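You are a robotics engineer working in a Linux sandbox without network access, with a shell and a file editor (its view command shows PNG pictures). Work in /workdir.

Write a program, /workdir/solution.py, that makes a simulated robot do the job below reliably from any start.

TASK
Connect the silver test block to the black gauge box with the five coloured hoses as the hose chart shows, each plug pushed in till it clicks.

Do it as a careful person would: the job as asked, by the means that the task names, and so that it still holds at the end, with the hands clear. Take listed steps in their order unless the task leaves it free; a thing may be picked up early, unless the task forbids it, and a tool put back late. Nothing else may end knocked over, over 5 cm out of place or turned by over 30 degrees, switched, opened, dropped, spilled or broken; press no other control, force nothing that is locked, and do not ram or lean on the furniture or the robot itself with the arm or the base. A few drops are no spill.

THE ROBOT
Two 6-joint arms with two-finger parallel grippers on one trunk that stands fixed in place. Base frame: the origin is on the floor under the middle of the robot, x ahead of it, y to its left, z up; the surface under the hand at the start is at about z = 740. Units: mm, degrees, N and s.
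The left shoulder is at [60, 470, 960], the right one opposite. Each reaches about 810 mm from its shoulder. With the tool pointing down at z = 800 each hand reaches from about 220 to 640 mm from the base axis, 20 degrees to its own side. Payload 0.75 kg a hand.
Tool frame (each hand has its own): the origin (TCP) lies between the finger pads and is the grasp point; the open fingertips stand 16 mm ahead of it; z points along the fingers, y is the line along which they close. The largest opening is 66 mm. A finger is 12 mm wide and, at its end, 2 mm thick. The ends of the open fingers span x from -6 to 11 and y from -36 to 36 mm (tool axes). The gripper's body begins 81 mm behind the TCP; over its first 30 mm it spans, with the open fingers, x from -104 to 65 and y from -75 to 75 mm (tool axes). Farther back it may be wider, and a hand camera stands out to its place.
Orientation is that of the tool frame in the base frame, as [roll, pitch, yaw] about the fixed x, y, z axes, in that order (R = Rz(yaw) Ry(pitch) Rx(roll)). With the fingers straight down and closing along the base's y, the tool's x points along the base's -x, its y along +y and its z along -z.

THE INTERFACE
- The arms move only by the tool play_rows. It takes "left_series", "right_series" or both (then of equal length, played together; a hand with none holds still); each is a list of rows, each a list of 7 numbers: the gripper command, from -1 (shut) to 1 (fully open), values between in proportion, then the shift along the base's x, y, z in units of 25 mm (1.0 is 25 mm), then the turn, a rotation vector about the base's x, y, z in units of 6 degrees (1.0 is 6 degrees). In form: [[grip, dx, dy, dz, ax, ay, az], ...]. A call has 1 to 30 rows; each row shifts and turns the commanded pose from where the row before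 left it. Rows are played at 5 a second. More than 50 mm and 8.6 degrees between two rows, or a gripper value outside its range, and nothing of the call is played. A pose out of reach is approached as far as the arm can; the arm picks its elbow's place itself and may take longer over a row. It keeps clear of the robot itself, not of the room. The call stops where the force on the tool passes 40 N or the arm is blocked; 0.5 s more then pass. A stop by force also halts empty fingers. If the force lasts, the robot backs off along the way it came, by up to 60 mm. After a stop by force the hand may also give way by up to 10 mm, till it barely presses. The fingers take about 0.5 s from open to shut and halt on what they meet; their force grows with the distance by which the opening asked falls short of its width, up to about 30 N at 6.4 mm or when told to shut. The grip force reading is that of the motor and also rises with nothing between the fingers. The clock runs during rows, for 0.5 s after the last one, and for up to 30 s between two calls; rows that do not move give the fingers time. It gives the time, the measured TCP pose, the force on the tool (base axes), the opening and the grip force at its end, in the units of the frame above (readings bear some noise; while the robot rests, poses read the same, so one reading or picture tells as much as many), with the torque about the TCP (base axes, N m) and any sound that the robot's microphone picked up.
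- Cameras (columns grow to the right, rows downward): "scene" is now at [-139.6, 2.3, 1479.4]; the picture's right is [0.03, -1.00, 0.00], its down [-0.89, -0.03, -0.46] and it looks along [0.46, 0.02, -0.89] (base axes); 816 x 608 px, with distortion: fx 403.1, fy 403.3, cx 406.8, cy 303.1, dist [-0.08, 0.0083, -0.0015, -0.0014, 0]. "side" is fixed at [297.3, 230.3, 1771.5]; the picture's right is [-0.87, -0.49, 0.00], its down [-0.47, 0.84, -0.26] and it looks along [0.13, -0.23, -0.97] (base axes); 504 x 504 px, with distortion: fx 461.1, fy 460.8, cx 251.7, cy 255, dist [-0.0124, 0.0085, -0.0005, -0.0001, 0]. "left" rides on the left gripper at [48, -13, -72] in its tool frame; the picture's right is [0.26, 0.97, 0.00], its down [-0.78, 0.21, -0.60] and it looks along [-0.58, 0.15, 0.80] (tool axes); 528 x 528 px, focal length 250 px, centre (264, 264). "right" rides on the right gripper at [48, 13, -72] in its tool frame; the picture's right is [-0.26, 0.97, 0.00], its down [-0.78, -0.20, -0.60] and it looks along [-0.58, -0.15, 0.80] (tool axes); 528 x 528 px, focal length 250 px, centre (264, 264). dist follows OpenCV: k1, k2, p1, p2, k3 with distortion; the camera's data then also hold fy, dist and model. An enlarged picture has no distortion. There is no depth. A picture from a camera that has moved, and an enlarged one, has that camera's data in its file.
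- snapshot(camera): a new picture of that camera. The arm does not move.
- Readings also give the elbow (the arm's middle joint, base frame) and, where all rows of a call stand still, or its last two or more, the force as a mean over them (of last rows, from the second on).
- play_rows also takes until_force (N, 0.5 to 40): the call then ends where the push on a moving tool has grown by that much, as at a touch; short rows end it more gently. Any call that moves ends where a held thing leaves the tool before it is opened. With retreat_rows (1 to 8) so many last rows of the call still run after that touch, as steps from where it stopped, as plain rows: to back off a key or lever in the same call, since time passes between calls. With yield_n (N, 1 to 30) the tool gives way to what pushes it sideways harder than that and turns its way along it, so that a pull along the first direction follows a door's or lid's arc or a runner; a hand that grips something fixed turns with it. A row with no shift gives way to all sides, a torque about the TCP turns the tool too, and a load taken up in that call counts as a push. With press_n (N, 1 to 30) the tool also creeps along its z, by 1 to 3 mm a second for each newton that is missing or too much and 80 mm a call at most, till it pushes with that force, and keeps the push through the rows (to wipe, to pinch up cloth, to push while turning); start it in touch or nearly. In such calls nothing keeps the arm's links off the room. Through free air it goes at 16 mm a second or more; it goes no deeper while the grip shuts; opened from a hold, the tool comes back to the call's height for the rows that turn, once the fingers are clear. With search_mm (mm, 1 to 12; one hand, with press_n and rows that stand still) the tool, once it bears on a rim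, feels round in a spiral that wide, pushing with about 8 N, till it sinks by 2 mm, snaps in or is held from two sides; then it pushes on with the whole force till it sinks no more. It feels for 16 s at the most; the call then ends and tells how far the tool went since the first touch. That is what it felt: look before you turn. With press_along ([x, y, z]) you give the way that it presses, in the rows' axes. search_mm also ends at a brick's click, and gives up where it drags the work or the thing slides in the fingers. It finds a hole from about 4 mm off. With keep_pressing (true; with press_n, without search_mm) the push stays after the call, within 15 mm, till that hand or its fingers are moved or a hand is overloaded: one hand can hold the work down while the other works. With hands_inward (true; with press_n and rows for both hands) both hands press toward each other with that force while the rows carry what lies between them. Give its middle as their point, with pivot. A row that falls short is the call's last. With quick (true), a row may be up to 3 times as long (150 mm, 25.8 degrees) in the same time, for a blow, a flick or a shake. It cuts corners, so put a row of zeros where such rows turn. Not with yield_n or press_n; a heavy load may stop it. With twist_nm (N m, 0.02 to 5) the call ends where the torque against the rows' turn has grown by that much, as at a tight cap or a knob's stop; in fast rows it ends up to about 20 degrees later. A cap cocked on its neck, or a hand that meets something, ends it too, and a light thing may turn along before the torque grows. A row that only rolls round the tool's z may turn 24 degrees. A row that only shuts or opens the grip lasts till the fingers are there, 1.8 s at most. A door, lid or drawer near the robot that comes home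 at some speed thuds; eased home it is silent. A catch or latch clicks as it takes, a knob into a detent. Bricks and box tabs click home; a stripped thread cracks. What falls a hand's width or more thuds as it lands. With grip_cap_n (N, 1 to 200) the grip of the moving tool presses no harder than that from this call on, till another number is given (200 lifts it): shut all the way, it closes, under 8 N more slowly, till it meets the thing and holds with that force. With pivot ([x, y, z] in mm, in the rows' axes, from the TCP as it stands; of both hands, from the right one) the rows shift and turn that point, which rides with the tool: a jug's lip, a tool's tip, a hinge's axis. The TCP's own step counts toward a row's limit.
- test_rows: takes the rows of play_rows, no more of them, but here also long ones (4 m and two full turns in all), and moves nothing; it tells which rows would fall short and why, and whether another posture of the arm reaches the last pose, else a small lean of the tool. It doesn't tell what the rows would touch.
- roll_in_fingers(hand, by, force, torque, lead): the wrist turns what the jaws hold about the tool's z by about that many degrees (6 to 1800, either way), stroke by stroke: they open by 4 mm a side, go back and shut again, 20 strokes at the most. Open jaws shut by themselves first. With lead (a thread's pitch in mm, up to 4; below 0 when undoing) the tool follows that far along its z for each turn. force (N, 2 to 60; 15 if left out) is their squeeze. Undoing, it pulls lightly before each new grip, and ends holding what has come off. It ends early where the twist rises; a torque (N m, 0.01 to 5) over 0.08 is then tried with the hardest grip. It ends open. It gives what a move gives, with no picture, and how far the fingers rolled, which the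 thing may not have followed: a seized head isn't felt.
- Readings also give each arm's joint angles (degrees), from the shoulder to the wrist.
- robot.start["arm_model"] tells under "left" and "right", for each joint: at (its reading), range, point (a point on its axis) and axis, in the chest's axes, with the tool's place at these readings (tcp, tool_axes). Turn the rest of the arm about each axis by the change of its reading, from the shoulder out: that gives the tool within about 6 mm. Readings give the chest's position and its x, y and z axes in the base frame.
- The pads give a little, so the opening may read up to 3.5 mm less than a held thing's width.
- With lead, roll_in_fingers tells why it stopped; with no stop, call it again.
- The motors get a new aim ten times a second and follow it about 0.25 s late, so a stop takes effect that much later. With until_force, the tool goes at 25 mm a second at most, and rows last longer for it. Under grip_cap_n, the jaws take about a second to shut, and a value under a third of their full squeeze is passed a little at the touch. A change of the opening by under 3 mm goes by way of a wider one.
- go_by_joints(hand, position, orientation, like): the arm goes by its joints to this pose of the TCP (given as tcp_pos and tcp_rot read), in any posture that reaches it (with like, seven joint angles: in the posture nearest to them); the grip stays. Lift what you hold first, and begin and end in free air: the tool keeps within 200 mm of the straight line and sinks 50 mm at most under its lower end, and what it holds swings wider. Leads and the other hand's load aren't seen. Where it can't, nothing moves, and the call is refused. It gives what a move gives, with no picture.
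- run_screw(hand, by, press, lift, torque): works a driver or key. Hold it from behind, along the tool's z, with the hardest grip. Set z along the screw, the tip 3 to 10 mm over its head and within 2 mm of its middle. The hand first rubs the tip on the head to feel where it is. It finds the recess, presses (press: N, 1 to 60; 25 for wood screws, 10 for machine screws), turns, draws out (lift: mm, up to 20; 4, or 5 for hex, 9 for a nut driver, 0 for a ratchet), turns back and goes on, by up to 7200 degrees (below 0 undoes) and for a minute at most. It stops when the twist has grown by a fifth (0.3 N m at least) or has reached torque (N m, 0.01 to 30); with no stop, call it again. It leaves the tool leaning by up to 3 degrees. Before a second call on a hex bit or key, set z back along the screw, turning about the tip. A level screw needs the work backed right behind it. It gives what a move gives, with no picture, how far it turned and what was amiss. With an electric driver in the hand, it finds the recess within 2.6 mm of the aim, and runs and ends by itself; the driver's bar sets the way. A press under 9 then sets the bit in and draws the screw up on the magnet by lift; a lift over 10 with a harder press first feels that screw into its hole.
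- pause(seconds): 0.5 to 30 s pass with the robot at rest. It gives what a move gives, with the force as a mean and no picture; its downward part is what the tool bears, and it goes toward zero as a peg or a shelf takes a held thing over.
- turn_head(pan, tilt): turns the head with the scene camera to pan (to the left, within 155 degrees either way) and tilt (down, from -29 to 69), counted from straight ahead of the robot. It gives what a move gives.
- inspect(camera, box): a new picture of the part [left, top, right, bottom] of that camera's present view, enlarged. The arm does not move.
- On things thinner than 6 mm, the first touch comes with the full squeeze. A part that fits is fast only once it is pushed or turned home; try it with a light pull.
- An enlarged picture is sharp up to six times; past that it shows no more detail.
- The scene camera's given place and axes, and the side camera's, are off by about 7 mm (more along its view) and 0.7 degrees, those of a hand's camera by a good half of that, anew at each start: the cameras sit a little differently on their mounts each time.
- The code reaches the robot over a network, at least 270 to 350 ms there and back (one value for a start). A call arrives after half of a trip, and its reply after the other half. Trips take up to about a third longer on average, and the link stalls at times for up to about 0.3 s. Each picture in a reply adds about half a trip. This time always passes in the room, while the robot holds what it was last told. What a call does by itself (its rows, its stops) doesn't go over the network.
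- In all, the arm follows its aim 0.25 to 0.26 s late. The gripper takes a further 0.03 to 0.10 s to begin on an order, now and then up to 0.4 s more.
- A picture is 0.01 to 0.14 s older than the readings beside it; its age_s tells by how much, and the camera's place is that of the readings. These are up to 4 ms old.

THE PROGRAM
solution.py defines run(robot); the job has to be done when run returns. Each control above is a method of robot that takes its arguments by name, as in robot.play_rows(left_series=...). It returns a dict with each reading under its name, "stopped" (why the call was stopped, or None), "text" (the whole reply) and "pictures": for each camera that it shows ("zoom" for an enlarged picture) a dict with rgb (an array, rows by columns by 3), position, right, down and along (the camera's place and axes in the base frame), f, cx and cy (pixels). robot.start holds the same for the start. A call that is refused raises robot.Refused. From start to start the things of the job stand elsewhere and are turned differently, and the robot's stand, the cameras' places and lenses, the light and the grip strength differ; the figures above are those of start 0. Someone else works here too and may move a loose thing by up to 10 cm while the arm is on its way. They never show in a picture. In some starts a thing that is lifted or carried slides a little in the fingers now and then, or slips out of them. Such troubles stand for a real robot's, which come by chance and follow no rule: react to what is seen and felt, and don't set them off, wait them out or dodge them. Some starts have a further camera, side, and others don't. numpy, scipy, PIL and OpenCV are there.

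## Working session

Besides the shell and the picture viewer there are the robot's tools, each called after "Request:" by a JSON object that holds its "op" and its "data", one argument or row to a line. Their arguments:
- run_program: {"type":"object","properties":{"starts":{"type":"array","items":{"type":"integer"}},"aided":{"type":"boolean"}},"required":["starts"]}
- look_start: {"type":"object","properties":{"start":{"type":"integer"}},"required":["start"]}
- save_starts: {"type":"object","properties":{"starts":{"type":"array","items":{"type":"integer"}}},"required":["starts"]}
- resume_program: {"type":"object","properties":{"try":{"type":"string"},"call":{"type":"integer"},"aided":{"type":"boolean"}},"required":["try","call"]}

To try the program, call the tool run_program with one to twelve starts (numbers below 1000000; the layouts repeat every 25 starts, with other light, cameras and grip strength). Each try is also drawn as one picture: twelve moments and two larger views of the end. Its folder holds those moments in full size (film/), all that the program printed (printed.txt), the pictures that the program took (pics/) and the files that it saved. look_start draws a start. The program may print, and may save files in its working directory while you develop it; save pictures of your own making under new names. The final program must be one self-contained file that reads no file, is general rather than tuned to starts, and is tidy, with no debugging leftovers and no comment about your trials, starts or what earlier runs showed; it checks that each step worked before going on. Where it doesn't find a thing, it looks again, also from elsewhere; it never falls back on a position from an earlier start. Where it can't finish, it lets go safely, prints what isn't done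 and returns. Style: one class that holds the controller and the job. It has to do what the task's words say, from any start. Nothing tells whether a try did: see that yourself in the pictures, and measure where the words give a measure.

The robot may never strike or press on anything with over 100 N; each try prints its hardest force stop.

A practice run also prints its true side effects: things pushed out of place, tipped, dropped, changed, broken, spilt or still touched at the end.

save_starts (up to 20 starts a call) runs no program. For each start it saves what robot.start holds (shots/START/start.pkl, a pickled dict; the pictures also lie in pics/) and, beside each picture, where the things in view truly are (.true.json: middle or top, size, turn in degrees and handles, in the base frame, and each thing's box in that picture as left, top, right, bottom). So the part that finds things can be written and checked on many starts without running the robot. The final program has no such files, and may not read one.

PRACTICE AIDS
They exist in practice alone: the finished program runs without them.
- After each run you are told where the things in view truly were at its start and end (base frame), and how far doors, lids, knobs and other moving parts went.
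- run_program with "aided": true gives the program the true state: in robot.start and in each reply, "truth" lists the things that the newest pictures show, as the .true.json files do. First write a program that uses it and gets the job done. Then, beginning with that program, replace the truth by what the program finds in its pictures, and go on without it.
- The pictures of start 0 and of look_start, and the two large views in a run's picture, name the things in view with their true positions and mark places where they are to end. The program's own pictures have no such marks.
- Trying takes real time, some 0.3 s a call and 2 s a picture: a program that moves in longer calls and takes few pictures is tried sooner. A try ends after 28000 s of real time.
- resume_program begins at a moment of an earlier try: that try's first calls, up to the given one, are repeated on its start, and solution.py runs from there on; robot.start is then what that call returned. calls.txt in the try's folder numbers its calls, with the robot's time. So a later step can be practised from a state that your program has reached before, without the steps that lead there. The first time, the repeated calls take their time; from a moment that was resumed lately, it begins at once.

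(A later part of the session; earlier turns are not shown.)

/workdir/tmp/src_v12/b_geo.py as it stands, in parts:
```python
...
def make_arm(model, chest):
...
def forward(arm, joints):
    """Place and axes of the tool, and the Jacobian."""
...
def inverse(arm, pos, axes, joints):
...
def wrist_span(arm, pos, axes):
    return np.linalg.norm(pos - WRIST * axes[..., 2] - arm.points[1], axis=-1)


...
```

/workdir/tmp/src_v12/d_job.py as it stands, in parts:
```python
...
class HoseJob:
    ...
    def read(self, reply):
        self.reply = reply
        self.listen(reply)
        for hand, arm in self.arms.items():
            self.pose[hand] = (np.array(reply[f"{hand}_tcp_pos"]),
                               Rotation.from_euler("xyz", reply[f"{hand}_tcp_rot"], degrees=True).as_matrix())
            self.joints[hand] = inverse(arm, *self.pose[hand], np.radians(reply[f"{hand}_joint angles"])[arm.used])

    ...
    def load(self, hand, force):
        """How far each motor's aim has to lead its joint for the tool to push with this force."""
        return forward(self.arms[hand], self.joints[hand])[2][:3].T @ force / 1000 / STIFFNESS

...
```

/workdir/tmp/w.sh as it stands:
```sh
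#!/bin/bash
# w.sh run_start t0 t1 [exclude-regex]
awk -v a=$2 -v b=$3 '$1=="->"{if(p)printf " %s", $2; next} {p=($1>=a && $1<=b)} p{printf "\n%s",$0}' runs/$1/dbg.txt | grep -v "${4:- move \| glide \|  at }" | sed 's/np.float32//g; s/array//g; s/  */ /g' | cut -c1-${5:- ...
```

```bash
cd /workdir && tmp/w.sh 048_start144 20 340 'move\|glide\|mount\|lying\|spot' 200 | head -150
```

```text
 21.3 row 0.84 [-1. 7. 3.5 -0.6 -0.6]
 21.3 offset left [ 2.85 8.2 -2.85]
 21.3 row 0.92 [-4.5 12. -3. 1.2 -0.3]
 21.3 offset right [ 3.22 11.54 4.51]
 21.3 hose blue 586 [] [('right', ([ 368., -195.]), -90.0, (1.4), []), ('left', ([375., 348.]), 90.0, (1.36), [])]
 21.3 hose red 558 [] [('right', ([ 333., -219.]), -85.0, (1.4), []), ('left', ([318., 324.]), 90.0, (1.38), [])]
 21.3 hose yellow 206 [] {'left': np.float64(-19.0), 'right': np.float64(40.5)} [('left', ([436., 203.]), 100.0, (1.38), []), ('right', ([ 540., -333.]), -80.0, (1.35), [])]
 21.3 hose white 594 [] [('left', ([275., 295.]), 90.0, (1.4), []), ('right', ([ 288., -252.]), -90.0, (1.35), [])]
 27.0 PEEK o003
 32.8 hose green 573 [] [('right', ([ 223., -185.]), -90.0, (1.4), []), ('left', ([202., 360.]), 80.0, (1.34), [])]
 32.8 ==== connect yellow
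 32.8 grasp left [ 0.23 0.42 -0.88] 22.00
 37.3 grasp left [ 0.25 0.37 -0.89] 22.00
 42.0 grasp left [ 0.23 0.42 -0.88] 22.00
 52.5 held left [ 0.63 0.51 16.01] pitch 21.57 yaw 0.09 q 0.70 gap 15.70 o007
 59.4 MISSED ['left']
 63.7 box left [480. 225.5] -5.10 1.12 1.67
 63.7 box right [475.75 -88. ] 0.60 1.07 1.25
 63.7 hose blue 585 [] [('right', ([ 368., -195.]), -90.0, (1.4), []), ('left', ([375., 348.]), 90.0, (1.36), [])]
 63.7 hose red 532 [] [('right', ([ 333., -219.]), -80.0, (1.39), []), ('left', ([318., 324.]), 90.0, (1.37), [])]
 63.7 hose yellow 240 [] {'left': np.float64(-35.0), 'right': np.float64(41.0)} [('left', ([398., 192.]), 110.0, (1.37), []), ('right', ([ 541., -334.]), -75.0, (1.32), [])]
 63.7 hose white 593 [] [('left', ([275., 295.]), 90.0, (1.4), []), ('right', ([ 288., -253.]), -90.0, (1.36), [])]
 72.7 PEEK o008
 78.5 hose green 594 ['white'] [('right', ([ 222., -186.]), -90.0, (1.4), []), ('left', ([202., 360.]), 80.0, (1.34), [])]
 78.5 ==== connect yellow
 78.5 grasp left [-0.13 0.35 -0.93] 28.00
 83.4 grasp left [-0.11 0.32 -0.94] 28.00
 88.0 grasp left [-0.12 0.33 -0.94] 28.00
 91.7 grasp left [-0.12 0.33 -0.94] 28.00
100.6 held left [ 1.12 0.55 12.19] pitch 21.16 yaw 0.81 q 0.71 gap 13.80 o013
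100.6 dial grip 20.00 30.00
114.4 dial [28.72 -4.77 60.39] 0.60
116.9 dial [12.15 1.48 33.69] 0.60
120.2 down [ 3.6 0.89 -5.47] [2.4, -0.7, 10.2]
123.5 swing right 0.00 3.00 [-0. 0. 0.] [-0.5, -1.1, 7.6] 46.70
124.9 swing right 1.12 4.88 [ 0.27 0.28 -0.73] [-28.0, -12.8, 16.2] 46.70
126.4 swing right 2.02 6.86 [ 0.36 0.07 -1.01] [-29.8, -11.8, 15.2] 46.70
127.9 swing right 3.41 8.60 [ 0.4 0.05 -1.22] [-32.3, -12.3, 13.4] 46.70
129.4 swing right 4.38 10.55 [ 0.46 -0.17 -1.48] [-33.6, -10.5, 10.4] 46.70
131.0 STOPPED stopped in row 3 (right hand): the force on the tool passed its limit at 40 N (the readings are from after the stop); the commanded pose is now the measured one
131.0 swing right 5.58 10.55 [ 0.58 0.41 -2.01] [2.1, -0.4, 6.8] 46.70
132.5 swing right 2.17 10.34 [ 0.13 0.77 -0.39] [-1.5, 6.9, -1.6] 46.70
134.0 swing right 1.97 9.42 [ 0.13 1.07 -0.39] [1.7, 7.0, -4.4] 46.70
135.4 swing right 1.81 8.58 [ 0.06 1.07 -0.2 ] [4.0, 8.1, -4.3] 46.70
157.8 box left [480. 225.5] -5.10 1.12 1.67
157.8 box right [477.75 -89. ] 1.35 1.01 1.26
157.8 hose blue 585 [] [('right', ([ 368., -197.]), -90.0, (1.4), []), ('left', ([375., 348.]), 90.0, (1.36), [])]
157.8 hose red 558 [] [('right', ([ 333., -219.]), -85.0, (1.39), []), ('left', ([318., 324.]), 90.0, (1.38), [])]
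157.8 hose yellow 203 [] {'left': np.float64(-28.0), 'right': np.float64(36.0)} [('left', ([403., 183.]), 115.0, (1.37), []), ('right', ([ 541., -342.]), -80.0, (1.36), [])]
157.8 hose white 593 [] [('left', ([275., 295.]), 90.0, (1.4), []), ('right', ([ 288., -253.]), -90.0, (1.36), [])]
166.8 PEEK o014
172.6 hose green 591 [] [('right', ([ 222., -186.]), -90.0, (1.4), []), ('left', ([202., 360.]), 80.0, (1.35), [])]
172.6 ==== connect yellow
172.6 grasp left [-0.04 0.39 -0.92] 28.00
177.7 grasp left [-0.12 0.3 -0.95] 28.00
182.2 grasp left [-0.13 0.32 -0.94] 28.00
191.8 held left [ 2.18 0.58 14.77] pitch 21.44 yaw 0.02 q 0.70 gap 14.10 o018
191.8 dial grip 15.00 35.00
206.2 dial [32.18 -3.3 57.81] 0.60
208.6 dial [ 8.92 1.46 39.35] 0.59
212.3 down [ 3.46 1.65 -3.63] [-0.1, -2.6, 11.7]
215.5 swing right -0.00 3.00 [-0. -0. 0.] [-10.5, -5.6, 8.6] 46.10
216.9 swing right 1.19 4.85 [ 0.28 0.46 -0.77] [-29.1, -11.8, 18.1] 46.10
218.4 swing right 2.19 6.78 [ 0.31 0.52 -0.9 ] [-29.5, -11.3, 16.1] 46.10
219.9 swing right 3.71 8.47 [ 0.46 0.47 -1.46] [-33.8, -12.4, 14.8] 46.10
221.4 swing right 5.04 10.24 [ 0.58 0.63 -1.98] [-34.7, -11.5, 13.9] 46.10
223.1 STOPPED stopped in row 3 (right hand): the force on the tool passed its limit at 40 N (the readings are from after the stop); the commanded pose is now the measured one
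223.1 swing right 7.18 10.24 [ 0.57 0.75 -2.27] [2.4, -1.2, 4.6] 46.10
224.6 swing right 4.13 9.87 [ 0.33 0.16 -1.06] [0.0, 5.0, -3.0] 46.10
226.1 swing right 1.36 9.36 [ 0.12 0.35 -0.36] [1.6, 7.3, -5.1] 46.10
248.4 box left [480. 225.5] -4.95 1.12 1.67
248.4 box right [479.75 -89.5 ] 2.25 1.03 1.25
248.4 hose blue 593 [] [('right', ([ 368., -195.]), -90.0, (1.4), []), ('left', ([375., 348.]), 90.0, (1.36), [])]
248.4 hose red 532 [] [('right', ([ 333., -219.]), -85.0, (1.4), []), ('left', ([318., 324.]), 90.0, (1.38), [])]
248.4 hose yellow 193 [] {'left': np.float64(-25.0), 'right': np.float64(33.0)} [('left', ([408., 175.]), 110.0, (1.37), []), ('right', ([ 541., -351.]), -80.0, (1.34), [])]
248.4 hose white 584 [] [('left', ([275., 295.]), 90.0, (1.4), []), ('right', ([ 288., -253.]), -90.0, (1.36), [])]
257.4 PEEK o019
263.3 hose green 603 ['white'] [('right', ([ 223., -186.]), -90.0, (1.4), []), ('left', ([202., 360.]), 80.0, (1.35), [])]
263.3 ==== connect yellow
263.3 grasp left [-0.01 0.4 -0.92] 28.00
268.1 grasp left [-0.12 0.32 -0.94] 28.00
272.0 grasp left [-0.12 0.33 -0.94] 28.00
281.1 held left [ 1.12 0.43 12.49] pitch 20.91 yaw -1.46 q 0.70 gap 13.80 o023
281.1 dial grip 20.00 35.00
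294.6 dial [34.2 -1.76 56.78] 0.60
297.1 dial [ 8.51 -1.1 39.03] 0.58
300.5 down [ 2.76 1.56 -5.33] [-2.1, -2.9, 12.7]
303.9 swing right 0.00 3.00 [ 0. -0. 0.] [-4.2, -2.1, 8.6] 46.40
305.4 swing right 0.89 4.98 [ 0.21 0.55 -0.6 ] [-28.1, -11.9, 18.1] 46.40
306.9 swing right 1.81 6.96 [ 0.37 0.7 -1.1 ] [-32.8, -14.3, 16.6] 46.40
308.0 STOPPED stopped in row 2 (right hand): the force on the tool passed its limit at 40 N (the readings are from after the stop); the commanded pose is now the measured one
308.0 swing right 1.50 6.96 [ 0.11 1.21 -0.44] [1.5, 0.7, 6.2] 46.40
330.6 box left [480. 225.5] -5.10 1.12 1.68
330.6 box right [481.25 -90. ] 2.55 1.08 1.26
330.6 hose blue 585 [] [('right', ([ 368., -195.]), -90.0, (1.4), []), ('left', ([375., 348.]), 90.0, (1.36), [])]
330.6 hose red 532 [] [('right', ([ 333., -219.]), -85.0, (1.4), []), ('left', ([318., 324.]), 90.0, (1.38), [])]
330.6 hose yellow 195 [] [('left', ([410., 165.]), 110.0, (1.34), []), ('right', ([ 543., -363.]), -85.0, (1.31), [])]
330.6 hose white 593 [] [('left', ([275., 295.]), 90.0, (1.4), []), ('right', ([ 288., -253.]), -90.0, (1.36), [])]
337.9 PEEK o024
```

```bash
cd /workdir && for d in runs/03[7-9]_start* runs/04[0-8]_start*; do s=${d##*start}; if [ $((s%25)) -eq 19 ] || [ $((s%25)) -eq 4 ] || [ $((s%25)) -eq 8 ]; then echo "== $d L$((s%25))"; grep -h "dial grip\|swing\|STOPPED\|down \[" $d/dbg.txt 2>/dev/null | sed 's/stopped in row.*//' | awk '{printf "%s\n",$0}' | sed 's/  */ /g' | cut -c1-110 | head -14; fi; done 2>&1 | head -230
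```

```text
== runs/037_start19 L19
 44.4 dial grip 20.00 30.00
 57.7 down [ 0.74 0.45 -6.9 ] [-1.1, -2.3, 10.4]
 60.9 swing right 0.00 0.00 [ 0. 0. -0.] [1.5, -0.2, 8.2] 47.10
 62.3 swing right 0.46 2.18 [ 0.33 -0.29 -0.86] [-23.0, -11.4, 19.7] 47.10
 63.8 swing right 0.97 4.35 [ 0.39 -0.08 -1.05] [-25.1, -11.4, 17.2] 47.10
 65.2 swing right 2.18 6.18 [ 0.42 -0.06 -1.19] [-21.5, -9.0, 16.9] 47.10
 66.7 swing right 3.52 7.95 [ 0.54 -0.33 -1.67] [-29.0, -10.2, 14.0] 47.10
 68.2 swing right 5.16 9.59 [ 0.6 -0.1 -2.03] [-29.9, -9.8, 10.5] 47.10
 69.6 swing right 6.86 11.19 [ 0.65 -0.17 -2.45] [-32.5, -8.7, 8.9] 47.10
 71.1 swing right 9.61 12.31 [ 0.59 -0.11 -2.74] [-33.0, -7.8, 9.0] 47.10
 72.7 swing right 13.64 12.82 [ 0.4 -0.03 -2.84] [-32.2, -5.6, 8.0] 47.10
 78.9 swing right 14.52 0.00 [ 0.34 -0.11 -2.72] [-25.5, -3.7, 8.3] 47.10
 80.8 STOPPED 
== runs/037_start29 L4
 40.3 dial grip 20.00 35.00
 53.5 down [ 1.66 0.26 -4.27] [-1.5, -2.1, 9.8]
 56.5 swing right 0.00 0.00 [-0. 0. -0.] [-2.7, -1.5, 5.9] 46.60
 57.9 swing right 1.13 1.80 [-0.15 -0.18 -0.21] [21.5, 13.3, 0.7] 46.50
 59.4 swing right 2.27 3.60 [-0.38 -0.06 -0.59] [25.5, 15.6, -0.9] 46.60
 60.8 swing right 3.16 5.53 [-0.54 -0.92 -0.82] [28.5, 14.1, -2.8] 46.80
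 62.3 swing right 3.84 7.58 [-0.72 -1.07 -1.13] [29.8, 11.4, -2.5] 46.60
 63.7 swing right 5.22 9.25 [-0.81 -1.27 -1.35] [29.2, 10.1, -3.8] 46.60
 65.2 swing right 7.74 10.32 [-0.61 -1.05 -1.12] [28.2, 6.8, -3.4] 46.60
 66.6 swing right 10.42 11.30 [-0.36 -0.55 -0.74] [27.3, 6.3, -1.8] 46.60
 68.0 swing right 14.29 11.66 [-0.07 0.15 -0.2 ] [26.1, 3.6, -0.1] 46.60
 69.4 swing right 19.04 11.56 [0.06 1.08 0.05] [24.2, 3.1, 0.5] 46.60
 70.9 swing right 24.83 10.91 [0.28 2.11 1.04] [21.4, 1.3, 4.9] 46.60
 72.3 swing right 31.67 8.98 [0.3 4.75 1.63] [19.1, 3.6, 7.1] 46.50
== runs/037_start33 L8
 39.8 dial grip 15.00 25.00
 52.7 down [ 2.11 0.12 -6.12] [-9.1, -7.7, 9.0]
 55.7 swing right 0.00 0.00 [0. 0. 0.] [3.9, 2.3, 7.8] 46.20
 57.1 swing right 1.36 1.68 [-0.82 -0.48 -1.33] [18.2, 10.4, 3.3] 46.20
 58.5 swing right 2.50 3.48 [-1.06 -0.69 -1.8 ] [24.3, 14.7, 2.6] 46.20
 60.0 swing right 3.88 5.15 [-1.49 -0.35 -2.57] [26.6, 14.6, -0.2] 46.20
 61.4 swing right 5.47 6.72 [-1.38 -0.38 -2.55] [29.7, 14.5, -1.5] 46.20
 62.8 swing right 6.94 8.34 [-1.33 -0.23 -2.58] [29.9, 13.9, -2.8] 46.20
 64.2 swing right 9.02 9.64 [-1.37 -0.26 -2.91] [32.1, 13.7, -3.9] 46.20
 65.6 swing right 11.31 10.84 [-1.22 -0.15 -2.87] [31.5, 11.7, -2.2] 46.20
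 67.0 swing right 14.47 11.57 [-0.89 0.03 -2.41] [29.6, 10.0, -1.2] 46.20
 68.4 swing right 18.21 12.00 [-0.7 0.03 -2.35] [28.3, 8.9, 1.0] 46.20
 69.8 swing right 23.53 11.59 [-0.36 0.16 -1.76] [25.0, 7.2, 2.2] 46.20
 71.2 swing right 29.41 10.85 [-0.21 0.5 -1.69] [23.7, 5.7, 5.5] 46.50
== runs/037_start44 L19
 43.9 dial grip 20.00 30.00
 57.1 down [ 2.77 0.59 -7.93] [0.2, -1.0, 9.6]
 60.2 swing right -0.00 0.00 [ 0. -0. 0.] [-0.4, -1.2, 3.6] 47.20
 61.6 swing right 0.54 2.15 [ 0.31 0.1 -0.81] [-19.4, -10.8, 16.4] 46.80
 63.1 swing right 1.71 4.00 [ 0.41 0.49 -1.15] [-26.1, -12.3, 15.0] 46.80
 64.6 swing right 2.98 5.81 [ 0.54 0.68 -1.6 ] [-27.0, -11.5, 13.3] 46.80
 66.0 swing right 4.47 7.51 [ 0.62 0.37 -2.02] [-28.1, -8.8, 8.5] 46.80
 67.5 swing right 6.28 9.06 [ 0.72 0.55 -2.61] [-29.4, -9.7, 9.5] 46.80
 68.9 swing right 8.08 10.62 [ 0.7 0.64 -2.92] [-31.8, -7.9, 7.6] 46.80
 70.4 swing right 10.80 11.75 [ 0.67 0.92 -3.51] [-32.7, -7.1, 7.2] 46.80
 71.8 swing right 13.82 12.30 [ 0.52 0.99 -3.78] [-31.4, -5.0, 3.5] 46.80
 78.1 swing right 14.49 0.00 [ 0.48 0.99 -3.82] [-25.7, -2.2, 5.0] 46.80
 79.9 STOPPED 
== runs/037_start69 L19
 43.4 dial grip 15.00 35.00
 56.6 down [ 2.72 0.85 -6.1 ] [1.1, -1.9, 10.7]
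 59.7 swing right -0.00 0.00 [-0. 0. 0.] [-6.2, -1.9, 4.4] 46.30
 61.1 swing right 0.86 2.00 [ 0.26 0.28 -0.68] [-22.7, -11.8, 18.8] 46.30
 62.6 swing right 1.90 3.91 [ 0.33 0.45 -0.95] [-21.6, -9.3, 17.7] 46.30
 64.1 swing right 2.78 5.90 [ 0.34 0.43 -1. ] [-28.6, -12.4, 15.9] 46.30
 65.5 swing right 4.16 7.66 [ 0.4 0.39 -1.27] [-29.2, -10.9, 14.2] 46.30
 67.0 swing right 5.44 9.45 [ 0.48 0.15 -1.66] [-32.0, -10.0, 12.4] 46.30
 68.4 swing right 7.72 10.79 [ 0.45 -0.21 -1.78] [-30.8, -8.2, 10.2] 46.30
 69.9 swing right 11.77 11.30 [ 0.28 -0.42 -1.59] [-31.0, -5.7, 8.6] 46.30
 71.4 swing right 15.51 11.06 [ 0.31 -0.33 -2.8 ] [-28.6, -4.3, 7.4] 46.30
 77.6 swing right 15.77 0.00 [ 0.31 -0.34 -2.94] [-24.8, -2.4, 8.6] 46.30
 79.0 swing right 9.10 0.72 [ 0.45 0.55 -2.08] [5.8, 1.7, 8.3] 46.60
 80.5 swing right 1.73 1.76 [-0.02 0.55 0.04] [0.7, -1.2, 9.7] 46.50
== runs/038_start19 L19
 44.2 dial grip 20.00 30.00
 57.7 down [ 2.28 1.01 -5.58] [-4.3, -3.4, 11.4]
 60.9 swing right 0.00 3.00 [ 0. 0. -0.] [1.9, -0.1, 8.0] 47.10
 62.4 swing right 0.88 4.99 [ 0.23 0.12 -0.59] [-25.7, -10.6, 16.8] 47.10
 63.8 swing right 1.85 6.94 [ 0.41 0.14 -1.12] [-25.9, -9.5, 12.5] 47.10
 65.3 swing right 2.65 8.96 [ 0.43 0.15 -1.24] [-30.8, -10.4, 13.4] 47.10
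 66.8 swing right 3.99 10.73 [ 0.54 0.28 -1.7 ] [-32.9, -10.9, 10.7] 47.10
 68.3 swing right 5.56 12.40 [ 0.61 0.01 -2.11] [-33.7, -9.1, 7.7] 47.10
 69.8 swing right 8.22 13.56 [ 0.5 0.16 -2.07] [-33.3, -6.5, 5.3] 47.10
 71.3 swing right 12.19 14.10 [ 0.43 -0.16 -2.6 ] [-32.3, -5.1, 6.1] 47.10
 72.8 swing right 15.86 13.70 [ 0.36 -0.09 -3.56] [-29.5, -0.1, 2.6] 47.10
 79.7 swing right 16.18 13.70 [ 0.36 -0.28 -3.81] [-20.2, 1.8, 4.3] 47.10
 81.2 swing right 15.76 12.09 [ 0.31 -0.09 -3.04] [6.9, 14.8, -1.7] 47.10
 82.7 swing right 14.21 11.02 [ 0.42 -0.42 -3.26] [7.3, 14.0, -0.5] 47.10
== runs/038_start4 L4
 41.7 dial grip 20.00 35.00
 55.0 down [ 2.52 1.33 -5.14] [1.3, -0.7, 10.0]
 58.8 swing right 0.00 3.00 [-0. 0. -0.] [-11.2, -5.0, 4.0] 46.20
 60.2 swing right 1.53 4.59 [-0.37 0.39 -0.59] [28.7, 16.3, -1.5] 46.20
 61.6 swing right 3.38 6.02 [-0.52 0.76 -0.91] [28.6, 15.0, -2.3] 46.20
 63.1 swing right 5.78 7.15 [-0.45 1.09 -0.92] [27.9, 13.4, -2.8] 46.20
 64.5 swing right 8.67 8.03 [-0.25 1.38 -0.65] [28.2, 12.6, -2.9] 46.20
 66.0 swing right 12.92 8.19 [-0.02 1.66 -0.24] [28.8, 13.1, -2.8] 46.20
 67.5 swing right 17.83 8.00 [0.23 2.67 0.33] [27.0, 11.8, -2.1] 46.20
 69.2 swing right 23.86 7.22 [0.41 3.79 1.24] [24.7, 9.0, -0.2] 46.20
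 70.6 swing right 31.18 5.54 [0.44 5.99 2.78] [20.4, 9.9, 4.1] 46.20
 77.5 swing right 31.36 5.54 [0.36 4.67 2.56] [16.4, 7.5, 2.5] 46.20
 80.7 STOPPED 
== runs/038_start8 L8
 40.5 dial grip 15.00 25.00
 53.5 down [ 3.08 1.19 -5.68] [2.8, -1.0, 10.6]
 56.6 swing right 0.00 3.00 [0. 0. 0.] [8.3, 5.3, 7.4] 46.40
 58.0 swing right 2.29 4.19 [-0.86 -0.32 -1.41] [21.2, 10.1, 1.8] 46.40
 59.5 swing right 4.72 5.31 [-1.32 -0.61 -2.41] [15.6, 8.0, -3.0] 46.40
 60.9 swing right 7.02 6.50 [-1.19 -0.31 -2.35] [29.3, 16.6, -2.2] 46.40
 62.4 swing right 9.52 7.58 [-1.08 -0.37 -2.39] [29.4, 15.0, -1.9] 46.40
 63.8 swing right 12.31 8.51 [-0.92 -0.37 -2.34] [29.9, 14.2, -1.7] 46.40
 65.4 swing right 15.30 9.33 [-0.83 -0.11 -2.4 ] [28.5, 11.6, -1.8] 46.40
 66.8 swing right 19.13 9.72 [-0.65 0.11 -2.3 ] [27.5, 10.9, -0.5] 46.40
 68.2 swing right 24.56 9.25 [-0.29 0.26 -1.48] [24.0, 9.4, 2.2] 46.40
 69.7 swing right 29.90 8.25 [-0.15 0.5 -1.17] [19.5, 6.0, 5.4] 46.40
 76.6 swing right 30.27 8.25 [-0.11 0.27 -1.02] [16.7, 3.9, 3.1] 46.40
 78.0 swing right 29.09 7.07 [-0.36 0.84 -2.84] [12.0, -0.3, 14.4] 46.40
== runs/039_start19 L19
 48.1 dial grip 20.00 30.00
 61.2 down [ 2.95 -0.24 -6.65] [2.0, -0.1, 9.9]
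 64.3 swing right 0.00 3.00 [ 0. 0. -0.] [1.0, 1.2, 4.6] 47.10
 65.8 swing right 0.97 4.95 [ 0.39 -0.18 -1.05] [-24.9, -9.5, 13.2] 47.10
 67.3 swing right 2.05 6.84 [ 0.51 0.04 -1.43] [-28.2, -10.9, 13.8] 47.10
 68.7 swing right 3.14 8.73 [ 0.5 0.06 -1.48] [-31.0, -10.5, 9.9] 47.10
 70.3 swing right 4.58 10.46 [ 0.57 -0.01 -1.87] [-31.1, -10.1, 7.7] 47.10
 71.8 swing right 6.46 11.98 [ 0.65 0.13 -2.39] [-33.4, -8.9, 7.1] 47.10
 73.2 swing right 9.97 12.74 [ 0.53 -0.11 -2.56] [-31.8, -6.7, 5.9] 47.10
 74.7 swing right 14.91 12.78 [ 0.33 -0.31 -2.8 ] [-30.2, -5.2, 3.6] 47.10
 81.6 swing right 15.79 12.78 [ 0.27 -0.29 -2.65] [-23.3, -0.6, 5.9] 47.10
 83.4 STOPPED 
== runs/039_start4 L4
 59.1 dial grip 20.00 35.00
 72.2 down [ 2.4 0.76 -4.64] [-3.6, -2.9, 10.7]
 75.2 swing right -0.00 3.00 [0. 0. 0.] [-7.9, -4.9, 3.0] 46.50
 76.7 swing right 2.04 4.32 [-0.41 0.45 -0.68] [29.1, 17.7, -3.2] 46.50
 78.1 swing right 3.70 5.85 [-1.53 -0.67 -2.51] [27.6, 14.4, -2.9] 46.20
 79.5 swing right 6.12 6.97 [-1.43 -0.46 -2.61] [28.6, 13.2, -3.0] 46.20
 80.9 swing right 9.13 7.79 [-1.23 -0.09 -2.59] [28.1, 11.1, -3.4] 46.20
 82.4 swing right 12.62 8.35 [-0.82 0.83 -2.15] [26.2, 9.6, -0.7] 46.20
 83.8 swing right 17.82 8.00 [-0.29 1.7 -1.26] [25.4, 7.7, 0.0] 46.20
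 85.3 swing right 24.08 7.10 [ 0.08 2.87 -0.33] [22.4, 10.1, 2.1] 46.20
 92.1 swing right 24.55 7.10 [ 0.09 2.73 -0.28] [20.8, 8.0, 0.7] 46.20
 93.6 swing right 24.10 5.54 [ 0.01 3.67 -0.94] [8.3, -3.2, 18.5] 46.20
 95.0 swing right 23.41 4.10 [ 0.02 3.23 -0.71] [-5.1, -10.7, 15.6] 46.20
 96.5 swing right 21.38 3.37 [-0.05 2.5 -0.77] [-1.2, -5.3, 14.8] 46.50
== runs/041_start54 L4
 58.8 dial grip 20.00 35.00
 72.5 down [ 2.02 1. -5.58] [2.9, 0.3, 10.2]
 75.9 swing right 0.00 3.00 [-0. 0. -0.] [-7.3, -4.4, 3.6] 46.20
 77.3 swing right 1.67 4.52 [-0.25 0.48 -0.43] [23.7, 14.7, -2.1] 46.20
 78.8 swing right 4.04 5.67 [-0.52 0.42 -0.91] [28.9, 16.5, -3.2] 46.20
 80.3 swing right 6.96 6.53 [-0.44 0.61 -0.89] [28.5, 14.1, -4.0] 46.20
 81.8 swing right 10.77 6.92 [-0.11 1.22 -0.39] [26.6, 13.6, -2.6] 46.20
 83.3 swing right 15.28 6.95 [ 0.06 1.87 -0.09] [26.6, 11.7, -2.6] 46.20
 84.8 swing right 20.97 6.35 [0.34 3.02 0.8 ] [25.5, 12.0, -1.1] 46.20
 91.7 swing right 21.48 6.35 [0.31 2.78 0.79] [21.4, 10.6, -1.7] 46.20
 93.2 swing right 20.38 5.13 [ 0.13 3.57 -0.15] [9.2, -0.4, 15.3] 46.20
 94.6 swing right 18.94 4.09 [ 0.09 3.09 -0.21] [-1.0, -6.5, 10.9] 46.20
 96.1 swing right 17.08 3.26 [-0.03 2.53 -0.48] [-0.9, -5.3, 11.1] 46.20
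 97.5 swing right 14.37 2.90 [-0.15 1.85 -0.65] [-0.1, -5.0, 10.1] 46.60
== runs/041_start58 L8
 49.5 dial grip 15.00 25.00
 63.2 down [ 2. 1.08 -4.77] [4.9, 2.6, 10.0]
 66.3 swing right -0.00 3.00 [0. 0. 0.] [-4.9, -2.5, 2.3] 46.20
 67.8 swing right 2.08 4.30 [-0.77 -0.67 -1.31] [22.4, 13.2, 1.4] 46.30
 69.3 swing right 3.98 5.70 [-1.04 -0.57 -1.85] [27.6, 15.9, -1.7] 46.20
 70.8 swing right 5.97 7.05 [-0.9 -0.64 -1.78] [31.4, 15.9, -2.8] 46.20
 72.2 swing right 8.63 8.05 [-0.88 -0.5 -1.91] [32.0, 17.4, -4.3] 46.30
 73.6 swing right 11.35 9.02 [-0.85 -0.43 -2.09] [30.2, 14.2, -2.7] 46.30
 75.1 swing right 15.67 9.14 [-0.5 -0.47 -1.61] [29.3, 11.6, -2.4] 46.30
 76.5 swing right 20.23 9.13 [-0.36 -0.15 -1.49] [28.2, 11.5, -0.2] 46.30
 78.0 swing right 25.22 8.91 [-0.24 -0.03 -1.48] [25.0, 10.7, 1.3] 46.40
 79.5 swing right 29.83 7.94 [-0.14 0.33 -1.26] [19.8, 5.7, 5.9] 46.40
 86.3 swing right 30.30 7.94 [-0.13 0.32 -1.32] [16.8, 3.9, 3.6] 46.30
 87.8 swing right 28.67 7.00 [-0.36 0.71 -2.77] [5.4, -1.7, 15.2] 46.20
== runs/041_start94 L19
 54.4 dial grip 20.00 30.00
 68.3 down [ 3.24 1.05 -7.11] [2.2, -0.9, 10.7]
 71.5 swing right 0.00 3.00 [-0. -0. 0.] [-9.4, -3.1, 3.8] 46.80
 73.2 swing right 1.43 4.73 [ 0.41 -0.43 -1.1 ] [-26.8, -11.4, 15.3] 46.40
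 74.6 swing right 3.08 6.36 [ 0.49 -0.37 -1.45] [-27.4, -11.1, 14.6] 46.40
 76.2 swing right 5.03 7.85 [ 0.69 -0.62 -2.28] [-29.1, -10.0, 11.9] 46.40
 77.6 swing right 7.32 9.18 [ 0.76 -0.77 -2.93] [-29.7, -9.1, 9.8] 46.40
 79.2 swing right 9.68 10.47 [ 0.77 -0.83 -3.57] [-31.2, -8.5, 9.4] 46.40
 80.7 swing right 12.29 11.65 [ 0.68 -0.69 -4.02] [-32.4, -8.7, 8.8] 46.80
 82.2 swing right 14.63 11.82 [ 0.56 -0.75 -4.44] [-30.5, -6.5, 4.6] 46.40
 89.2 swing right 15.17 11.82 [ 0.54 -0.56 -4.64] [-24.9, -3.3, 6.4] 46.40
 90.6 swing right 12.19 11.41 [ 0.53 -0.59 -3.1 ] [5.2, 10.6, -0.7] 46.80
 92.1 swing right 9.14 11.04 [ 0.5 -0.91 -2.19] [5.1, 11.0, -0.2] 46.40
 93.6 swing right 6.11 10.66 [ 0.38 -0.34 -1.34] [2.3, 8.6, 0.0] 46.80
== runs/046_start104 L4
113.2 dial grip 20.00 35.00
133.0 down [ 2.32 1.69 -5.32] [6.5, 1.4, 13.0]
191.1 dial grip 20.00 35.00
210.4 down [ 1.18 0.88 -3.02] [-6.2, -5.1, 11.5]
213.6 swing right 0.00 3.00 [ 0. -0. 0.] [-5.9, -3.4, 6.9] 46.50
215.2 swing right 1.98 4.36 [-0.3 0.54 -0.52] [25.5, 14.0, 0.7] 46.50
216.6 swing right 3.53 5.94 [-0.38 0.21 -0.66] [27.5, 14.6, -3.1] 46.50
218.1 swing right 5.24 7.44 [-0.7 0.07 -1.26] [28.5, 13.5, -1.8] 46.50
219.6 swing right 7.91 8.43 [-0.55 0.54 -1.16] [28.4, 11.6, -2.2] 46.50
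221.1 swing right 11.20 9.09 [-0.41 1.05 -1.09] [26.1, 9.7, -0.7] 46.50
222.7 swing right 14.89 9.55 [-0.2 1.32 -0.76] [25.4, 7.8, 1.7] 46.50
224.1 swing right 19.75 9.39 [0.15 2.17 0.12] [25.0, 8.4, 1.8] 46.50
230.9 swing right 20.38 9.39 [0.21 2.32 0.35] [20.0, 4.8, 2.3] 46.50
232.4 swing right 18.58 8.53 [-0.03 2.78 -0.64] [8.8, -4.0, 14.4] 46.50
== runs/046_start108 L8
 48.1 dial grip 15.00 25.00
 67.8 down [ 2.26 1.67 -5.71] [8.3, 5.3, 11.3]
 70.8 swing right 0.00 3.00 [ 0. -0. 0.] [-3.1, -1.0, 4.2] 46.20
 72.3 swing right 2.26 4.21 [-1.01 -0.56 -1.68] [21.8, 13.8, -1.4] 46.20
 73.7 swing right 4.49 5.43 [-1.17 -0.52 -2.1 ] [23.0, 12.4, -3.5] 46.20
 75.1 swing right 6.87 6.58 [-1.11 -0.55 -2.22] [30.4, 17.1, -3.2] 46.20
 76.5 swing right 9.45 7.62 [-0.98 -0.63 -2.23] [30.1, 16.9, -2.6] 46.20
 78.0 swing right 12.60 8.36 [-0.82 -0.41 -2.14] [29.9, 14.3, -2.8] 46.20
 79.4 swing right 16.40 8.75 [-0.68 -0.47 -2.22] [28.6, 13.2, -0.5] 46.20
 80.8 swing right 21.44 8.50 [-0.4 -0.41 -1.89] [25.8, 11.1, -0.4] 46.40
 82.2 swing right 26.87 8.04 [-0.17 -0.35 -1.5 ] [22.3, 9.4, 2.7] 46.40
 89.0 swing right 27.38 8.04 [-0.18 -0.06 -1.51] [19.4, 6.1, 2.0] 46.40
 90.5 swing right 25.53 7.21 [-0.48 0.11 -2.96] [12.8, 2.1, 14.2] 46.20
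 91.9 swing right 22.92 6.79 [-0.67 0.05 -3.24] [3.1, -5.2, 10.0] 46.20
== runs/046_start119 L19
 92.4 dial grip 20.00 30.00
110.9 down [ 1.81 0.97 -6.76] [0.2, -1.8, 10.9]
113.9 swing right 0.00 3.00 [0. 0. 0.] [-0.6, -0.9, 4.8] 47.10
115.3 swing right 0.99 4.94 [ 0.36 0.2 -0.96] [-25.8, -10.9, 15.6] 47.10
116.7 swing right 2.08 6.83 [ 0.37 0. -1.04] [-30.2, -11.2, 13.1] 46.80
118.2 swing right 3.16 8.72 [ 0.47 -0.1 -1.4 ] [-30.9, -10.6, 12.2] 46.80
119.6 swing right 4.41 10.54 [ 0.53 0. -1.69] [-32.9, -9.8, 9.9] 46.80
121.0 swing right 6.91 11.77 [ 0.68 -0.4 -2.57] [-33.1, -8.7, 6.6] 46.80
122.4 swing right 9.51 12.95 [ 0.74 -0.5 -3.41] [-32.9, -7.0, 6.3] 46.80
```

```bash
cd /workdir && cat tmp/lg.py | head -30 && cat tmp/sv.py | head -30 && python3 tmp/sv.py 2 800 048_start144:15,330 && ls runs/048_start144 runs/048_start144/film | head -60 | tr '\n' ' '
```

```text
import sys,pickle,numpy as np
np.set_printoptions(precision=1,suppress=True,linewidth=200)
_,L=pickle.load(open(f'runs/{sys.argv[1]}/log.pkl','rb')); a,b=map(float,sys.argv[2:4]); hs=sys.argv[4].split(',') if len(sys.argv)>4 else ('left','right')
for i,(n,kw,r) in enumerate(L):
    if n in('play_rows','pause') and a<=r.get('t',-1)<=b:
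        print(i+1,r['t'],len(next(iter(kw.values()))) if n=='play_rows' else '',*[f"{h[0].upper()}{'*' if h+'_series' in kw else ' '}{np.array(r[h+'_tcp_pos'])} F{np.array(r[h+'_ft_force'])} g{r[h+'_finger_gap']}" for h in hs],(r['stopped'] or '')[:34],r.get('heard') or '')
# sv.py cols width run:t ... : survey top views (x up, y left) at the surveys nearest those times
exec(open('tmp/k.py').read())
import json
def surveys(run):
    am,log=pickle.load(open(f'runs/{run}/log.pkl','rb'))
    Z=sorted(glob.glob(f'runs/{run}/pics/*_zoom.png'),key=lambda p:int(p.split('/')[-1].split('_')[0]))
    out=[];k=0;t=0
    for n,kw,r in log:
        t=r.get('t',t)
        if n=='inspect':
            if kw['camera']=='scene':
                p=dict(r['pics']['zoom'],file=Z[k])
                if out and out[-1][0]==t: out[-1][1].append(p)
                else: out.append((t,[p]))
            k+=1
    return out
def load(p): return dict(p,rgb=cv2.imread(p['file'])[:,:,::-1])
if __name__=='__main__':
    ims=[]
    for a in sys.argv[3:]:
        run,ts=a.split(':'); S=surveys(run)
        for t in ts.split(','):
            tt,P=min(S,key=lambda s:abs(s[0]-float(t))); V=[make_view(load(p),0) for p in P]
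            for v in V: v.tones=v.rgb
            im=top_view(V,LYING_Z)[::-1,::-1,::-1]; im=np.clip(255*(im/255)**0.8,0,255).astype('uint8')
            w=int(sys.argv[2]); im=cv2.resize(im,(w,w*MAP_SIZE[0]//MAP_SIZE[1]),interpolation=cv2.INTER_AREA); cv2.putText(im,f'{run} {tt}',(3,14),0,0.5,(255,0,255)); ims.append(im)
    grid(ims,int(sys.argv[1]))
runs/048_start144: calls.txt dbg.txt film film.png kept.pkl log.pkl o001.jpg o002.jpg o003.jpg o004.jpg o005.jpg o006.jpg o007.jpg o008.jpg o009.jpg o010.jpg o011.jpg o012.jpg o013.jpg o014.jpg o015.jpg o016.jpg o017.jpg o018.jpg o019.jpg o020.jpg o021.jpg o022.jpg o023.jpg o024.jpg o025.jpg o026.jpg o027.jpg o028.jpg o029.jpg o030.jpg o031.jpg o032.jpg o033.jpg o034.jpg o035.jpg o036.jpg o037.jpg o038.jpg o039.jpg o040.jpg o041.jpg o042.jpg o043.jpg o044.jpg o045.jpg o046.jpg o047.jpg o048.jpg o049.jpg o050.jpg o051.jpg o052.jpg o053.jpg 
```

View /workdir/tmp/a.png

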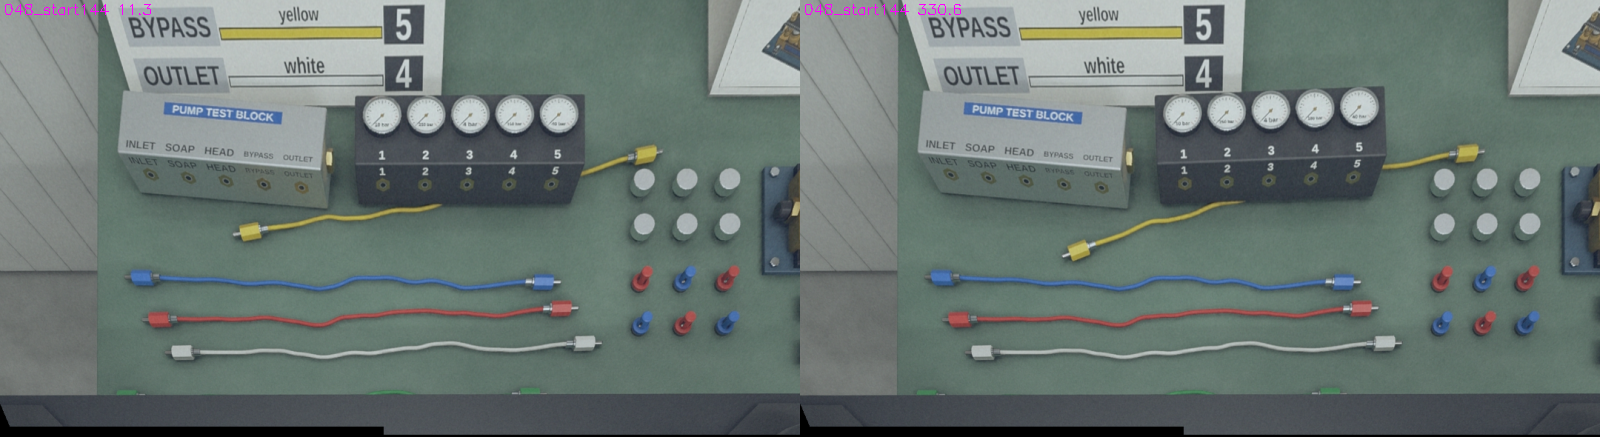

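```bash
cd /workdir && cat > tmp/f1.py <<'E'
import pickle,numpy as np
exec(open('src/a_head.py').read()); exec(open('src/b_geo.py').read())
np.set_printoptions(precision=1,suppress=True,linewidth=200)
import sys
run=sys.argv[1]; t0,t1=map(float,sys.argv[2:4])
am,L=pickle.load(open(f'runs/{run}/log.pkl','rb'))
arm=make_arm(am['right'],np.array([0,0,960.]))
last=None
for n,kw,r in L:
    if n=='play_rows' and t0<=r['t']<=t1 and 'right_series' in kw:
        pos=np.array(r['right_tcp_pos']); ax=Rotation.from_euler('xyz',r['right_tcp_rot'],degrees=True).as_matrix()
        q=inverse(arm,pos,ax,np.radians(r['right_joint angles'])[arm.used])
        J=forward(arm,q)[2]; J[:3]/=1000
        w=np.r_[r['right_ft_force'],r['right_moment']]
        tau=-J.T@w
        print(r['t'],'span %.0f'%wrist_span(arm,pos,ax),np.degrees(q),'dq',np.degrees(q-last) if last is not None else '','F',w[:3],'|F| %.0f'%np.linalg.norm(w[:3]),'tau',np.round(tau,2).tolist())
        last=q
E
python3 tmp/f1.py 048_start144 120 136; echo; python3 tmp/f1.py 046_start119 110 135; echo;  python3 tmp/f1.py 046_start108 67 92; python3 -c "
import numpy as np
print(np.radians([0.15, 1.15, 0.43, 0.17, 0.26, 0.17])*np.array([100.0, 95.0, 190.0, 40.0, 90.0, 60.0]))"
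```

```text
120.2 span 500 [ 27.7  40.8  80.   31.9  39.7 -64.6] dq  F [ 2.4 -0.7 10.2] |F| 11 tau [1.07, 6.0, 3.88, -0.27, 0.87, 0.08]
121.5 span 499 [ 27.6  40.7  80.1  32.   39.6 -64.7] dq [-0.  -0.1  0.1  0.1 -0.1 -0.1] F [ 1.1 -0.4  4.3] |F| 4 tau [0.66, 2.73, 1.84, -0.08, 0.64, 0.03]
123.5 span 499 [ 27.9  40.7  80.1  31.9  40.2 -64.9] dq [ 0.3 -0.  -0.  -0.1  0.6 -0.3] F [-0.5 -1.1  7.6] |F| 8 tau [0.22, 4.08, 2.07, -0.17, 0.07, 0.11]
124.9 span 506 [ 27.7  41.7  78.   31.2  42.7 -64.3] dq [-0.3  1.  -2.2 -0.8  2.6  0.7] F [-28.  -12.8  16.2] |F| 35 tau [-3.13, 5.24, -4.38, 0.05, -4.8, 0.13]
126.4 span 510 [ 27.5  42.4  76.4  30.5  44.6 -63.3] dq [-0.2  0.7 -1.6 -0.7  1.8  1. ] F [-29.8 -11.8  15.2] |F| 35 tau [-4.33, 4.34, -5.18, -0.06, -5.5, 0.17]
127.9 span 515 [ 27.2  43.1  74.9  30.6  46.3 -62.9] dq [-0.3  0.7 -1.5  0.2  1.7  0.4] F [-32.3 -12.3  13.4] |F| 37 tau [-5.02, 2.83, -6.62, -0.13, -6.4, 0.15]
129.4 span 518 [ 27.   43.7  73.5  30.1  47.7 -61.8] dq [-0.2  0.6 -1.4 -0.5  1.5  1.1] F [-33.6 -10.5  10.4] |F| 37 tau [-6.24, 1.16, -7.54, -0.35, -6.7, 0.11]
131.0 span 524 [ 26.8  44.6  71.6  30.   49.6 -61.9] dq [-0.2  0.9 -1.9 -0.2  1.9 -0.1] F [ 2.1 -0.4  6.8] |F| 7 tau [0.94, 4.54, 3.11, 0.14, 1.09, 0.26]
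132.5 span 508 [ 27.6  42.   77.3  31.3  43.3 -64. ] dq [ 0.8 -2.7  5.7  1.3 -6.3 -2.1] F [-1.5  6.9 -1.6] |F| 7 tau [-4.65, -1.24, -0.5, -0.46, -1.16, 0.49]
134.0 span 502 [ 27.9  41.2  79.1  31.7  40.6 -64.7] dq [ 0.3 -0.8  1.8  0.5 -2.7 -0.6] F [ 1.7  7.  -4.4] |F| 8 tau [-3.6, -2.61, -0.65, -0.46, -0.89, 0.3]
135.4 span 501 [ 28.   40.9  79.7  31.9  39.8 -64.9] dq [ 0.1 -0.3  0.6  0.2 -0.8 -0.2] F [ 4.   8.1 -4.3] |F| 10 tau [-3.37, -2.17, 0.24, -0.64, -0.45, 0.25]

110.9 span 497 [ 28.   40.2  81.   31.8  39.  -63.4] dq  F [ 0.2 -1.8 10.9] |F| 11 tau [0.89, 6.05, 3.31, -0.25, 0.48, 0.06]
112.1 span 497 [ 28.   40.2  81.   31.8  39.  -63.4] dq [-0.  -0.1  0.   0.   0.1 -0.1] F [0.6 0.6 6. ] |F| 6 tau [-0.04, 3.58, 2.3, -0.27, 0.5, 0.03]
113.9 span 497 [ 28.1  40.2  81.   31.9  39.3 -63.8] dq [ 0.1  0.  -0.   0.   0.2 -0.4] F [-0.6 -0.9  4.8] |F| 5 tau [0.19, 2.7, 1.37, 0.01, 0.21, 0.14]
115.3 span 503 [ 27.8  41.3  78.8  31.   41.9 -63. ] dq [-0.3  1.  -2.2 -0.8  2.6  0.8] F [-25.8 -10.9  15.6] |F| 32 tau [-3.03, 5.32, -3.66, -0.11, -4.14, -0.05]
116.7 span 508 [ 27.6  42.   77.1  30.4  43.9 -62.1] dq [-0.2  0.7 -1.7 -0.6  2.   1. ] F [-30.2 -11.2  13.1] |F| 35 tau [-4.44, 3.21, -5.85, -0.22, -5.44, -0.08]
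118.2 span 511 [ 27.2  42.5  76.1  30.9  45.1 -62. ] dq [-0.3  0.5 -1.   0.5  1.1  0.1] F [-30.9 -10.6  12.2] |F| 35 tau [-5.23, 2.54, -6.32, -0.1, -5.88, 0.14]
119.6 span 516 [ 27.   43.3  74.4  30.6  46.9 -61.2] dq [-0.2  0.8 -1.7 -0.3  1.8  0.8] F [-32.9  -9.8   9.9] |F| 36 tau [-6.21, 1.0, -7.47, -0.45, -6.5, -0.01]
121.0 span 522 [ 26.7  44.3  72.2  29.9  48.9 -61.1] dq [-0.3  1.1 -2.2 -0.7  2.   0.1] F [-33.1  -8.7   6.6] |F| 35 tau [-7.16, -0.83, -8.28, -0.28, -6.83, 0.34]
122.4 span 532 [ 26.1  46.2  68.4  29.8  52.8 -59.4] dq [-0.6  1.9 -3.8 -0.1  4.   1.7] F [-32.9  -7.    6.3] |F| 34 tau [-7.84, -0.89, -7.88, -0.6, -6.84, 0.29]
123.8 span 544 [ 25.5  48.6  63.4  29.4  57.3 -57.1] dq [-0.6  2.4 -4.9 -0.3  4.5  2.3] F [-34.5  -6.4   6.1] |F| 36 tau [-8.62, -1.19, -8.0, -1.03, -7.28, 0.24]
132.0 span 544 [ 25.4  48.7  63.3  29.7  57.2 -57.2] dq [-0.1  0.  -0.1  0.2 -0.1 -0.1] F [ 6.8 12.4 -3.5] |F| 15 tau [-4.72, -0.8, 1.88, -1.09, 1.03, 0.56]
133.4 span 542 [ 25.4  48.3  64.2  30.1  56.6 -57.4] dq [-0.  -0.4  0.9  0.5 -0.6 -0.2] F [ 2.1 10.4 -2.8] |F| 11 tau [-4.7, -0.76, 0.97, -1.06, 0.6, 0.24]
134.8 span 538 [ 25.6  47.4  66.   30.2  55.1 -58.1] dq [ 0.2 -0.9  1.8  0.1 -1.6 -0.7] F [ 8.3 11.9 -0.8] |F| 15 tau [-3.43, 1.22, 3.44, -1.01, 1.86, 0.31]

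67.8 span 561 [ 33.3  52.5  55.3  22.5  55.6 -58. ] dq  F [ 8.3  5.3 11.3] |F| 15 tau [0.69, 8.27, 6.51, -0.62, 2.37, 0.05]
69.0 span 562 [ 33.3  52.5  55.   22.4  56.2 -57.9] dq [-0.   0.1 -0.3 -0.1  0.6  0.1] F [-1.  -0.2  4.5] |F| 5 tau [-0.24, 2.7, 1.34, -0.21, 0.09, -0.0]
70.8 span 562 [ 33.4  52.5  54.8  22.4  56.5 -57.7] dq [ 0.1  0.  -0.2  0.   0.4  0.1] F [-3.1 -1.   4.2] |F| 5 tau [-0.76, 2.17, 0.59, -0.36, -0.46, 0.0]
72.3 span 557 [ 33.7  51.1  57.6  22.6  54.7 -58.6] dq [ 0.2 -1.4  2.8  0.2 -1.8 -0.9] F [21.8 13.8 -1.4] |F| 26 tau [1.97, 3.01, 7.05, -0.28, 5.21, 0.17]
73.7 span 548 [ 34.2  49.   61.6  22.3  51.  -59.2] dq [ 0.5 -2.1  4.  -0.4 -3.7 -0.6] F [23.  12.4 -3.5] |F| 26 tau [3.11, 1.63, 6.51, 0.04, 5.07, 0.15]
75.1 span 539 [ 34.7  47.   65.3  21.9  47.4 -59.8] dq [ 0.5 -2.   3.8 -0.3 -3.6 -0.7] F [30.4 17.1 -3.2] |F| 35 tau [3.78, 2.69, 9.12, 0.04, 6.44, 0.18]
76.5 span 530 [ 35.3  45.   69.1  21.5  43.6 -60.7] dq [ 0.6 -2.   3.7 -0.5 -3.7 -0.8] F [30.1 16.9 -2.6] |F| 35 tau [3.93, 3.0, 9.5, 0.05, 6.42, 0.11]
78.0 span 519 [ 36.   42.8  73.2  21.3  39.3 -61.8] dq [ 0.7 -2.2  4.1 -0.1 -4.3 -1.1] F [29.9 14.3 -2.8] |F| 33 tau [5.07, 2.71, 9.26, 0.3, 6.18, 0.17]
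79.4 span 507 [ 36.9  40.6  77.6  20.3  34.5 -62.1] dq [ 0.9 -2.3  4.4 -1.  -4.8 -0.3] F [28.6 13.2 -0.5] |F| 32 tau [5.06, 3.77, 9.72, 0.32, 5.88, 0.22]
80.8 span 490 [ 38.   37.8  83.3  20.1  27.9 -63.2] dq [ 1.1 -2.7  5.7 -0.2 -6.6 -1.2] F [25.8 11.1 -0.4] |F| 28 tau [5.1, 3.32, 8.86, 0.35, 5.18, 0.15]
82.2 span 470 [ 39.6  35.1  89.5  18.2  19.8 -63. ] dq [ 1.5 -2.7  6.1 -1.8 -8.1  0.3] F [22.3  9.4  2.7] |F| 24 tau [4.5, 4.5, 8.8, 0.35, 4.52, 0.21]
90.5 span 467 [ 39.8  35.3  90.3  18.2  17.1 -63. ] dq [ 0.2  0.1  0.9 -0.  -2.7 -0. ] F [12.8  2.1 14.2] |F| 19 tau [3.98, 9.47, 8.67, 0.16, 3.48, 0.1]
91.9 span 475 [ 39.3  36.3  88.   18.   19.9 -62.2] dq [-0.5  1.  -2.3 -0.2  2.8  0.8] F [ 3.1 -5.2 10. ] |F| 12 tau [3.61, 6.13, 3.69, 0.09, 1.61, -0.1]
[0.26179939 1.90677221 1.425934   0.11868239 0.40840704 0.17802358]
```

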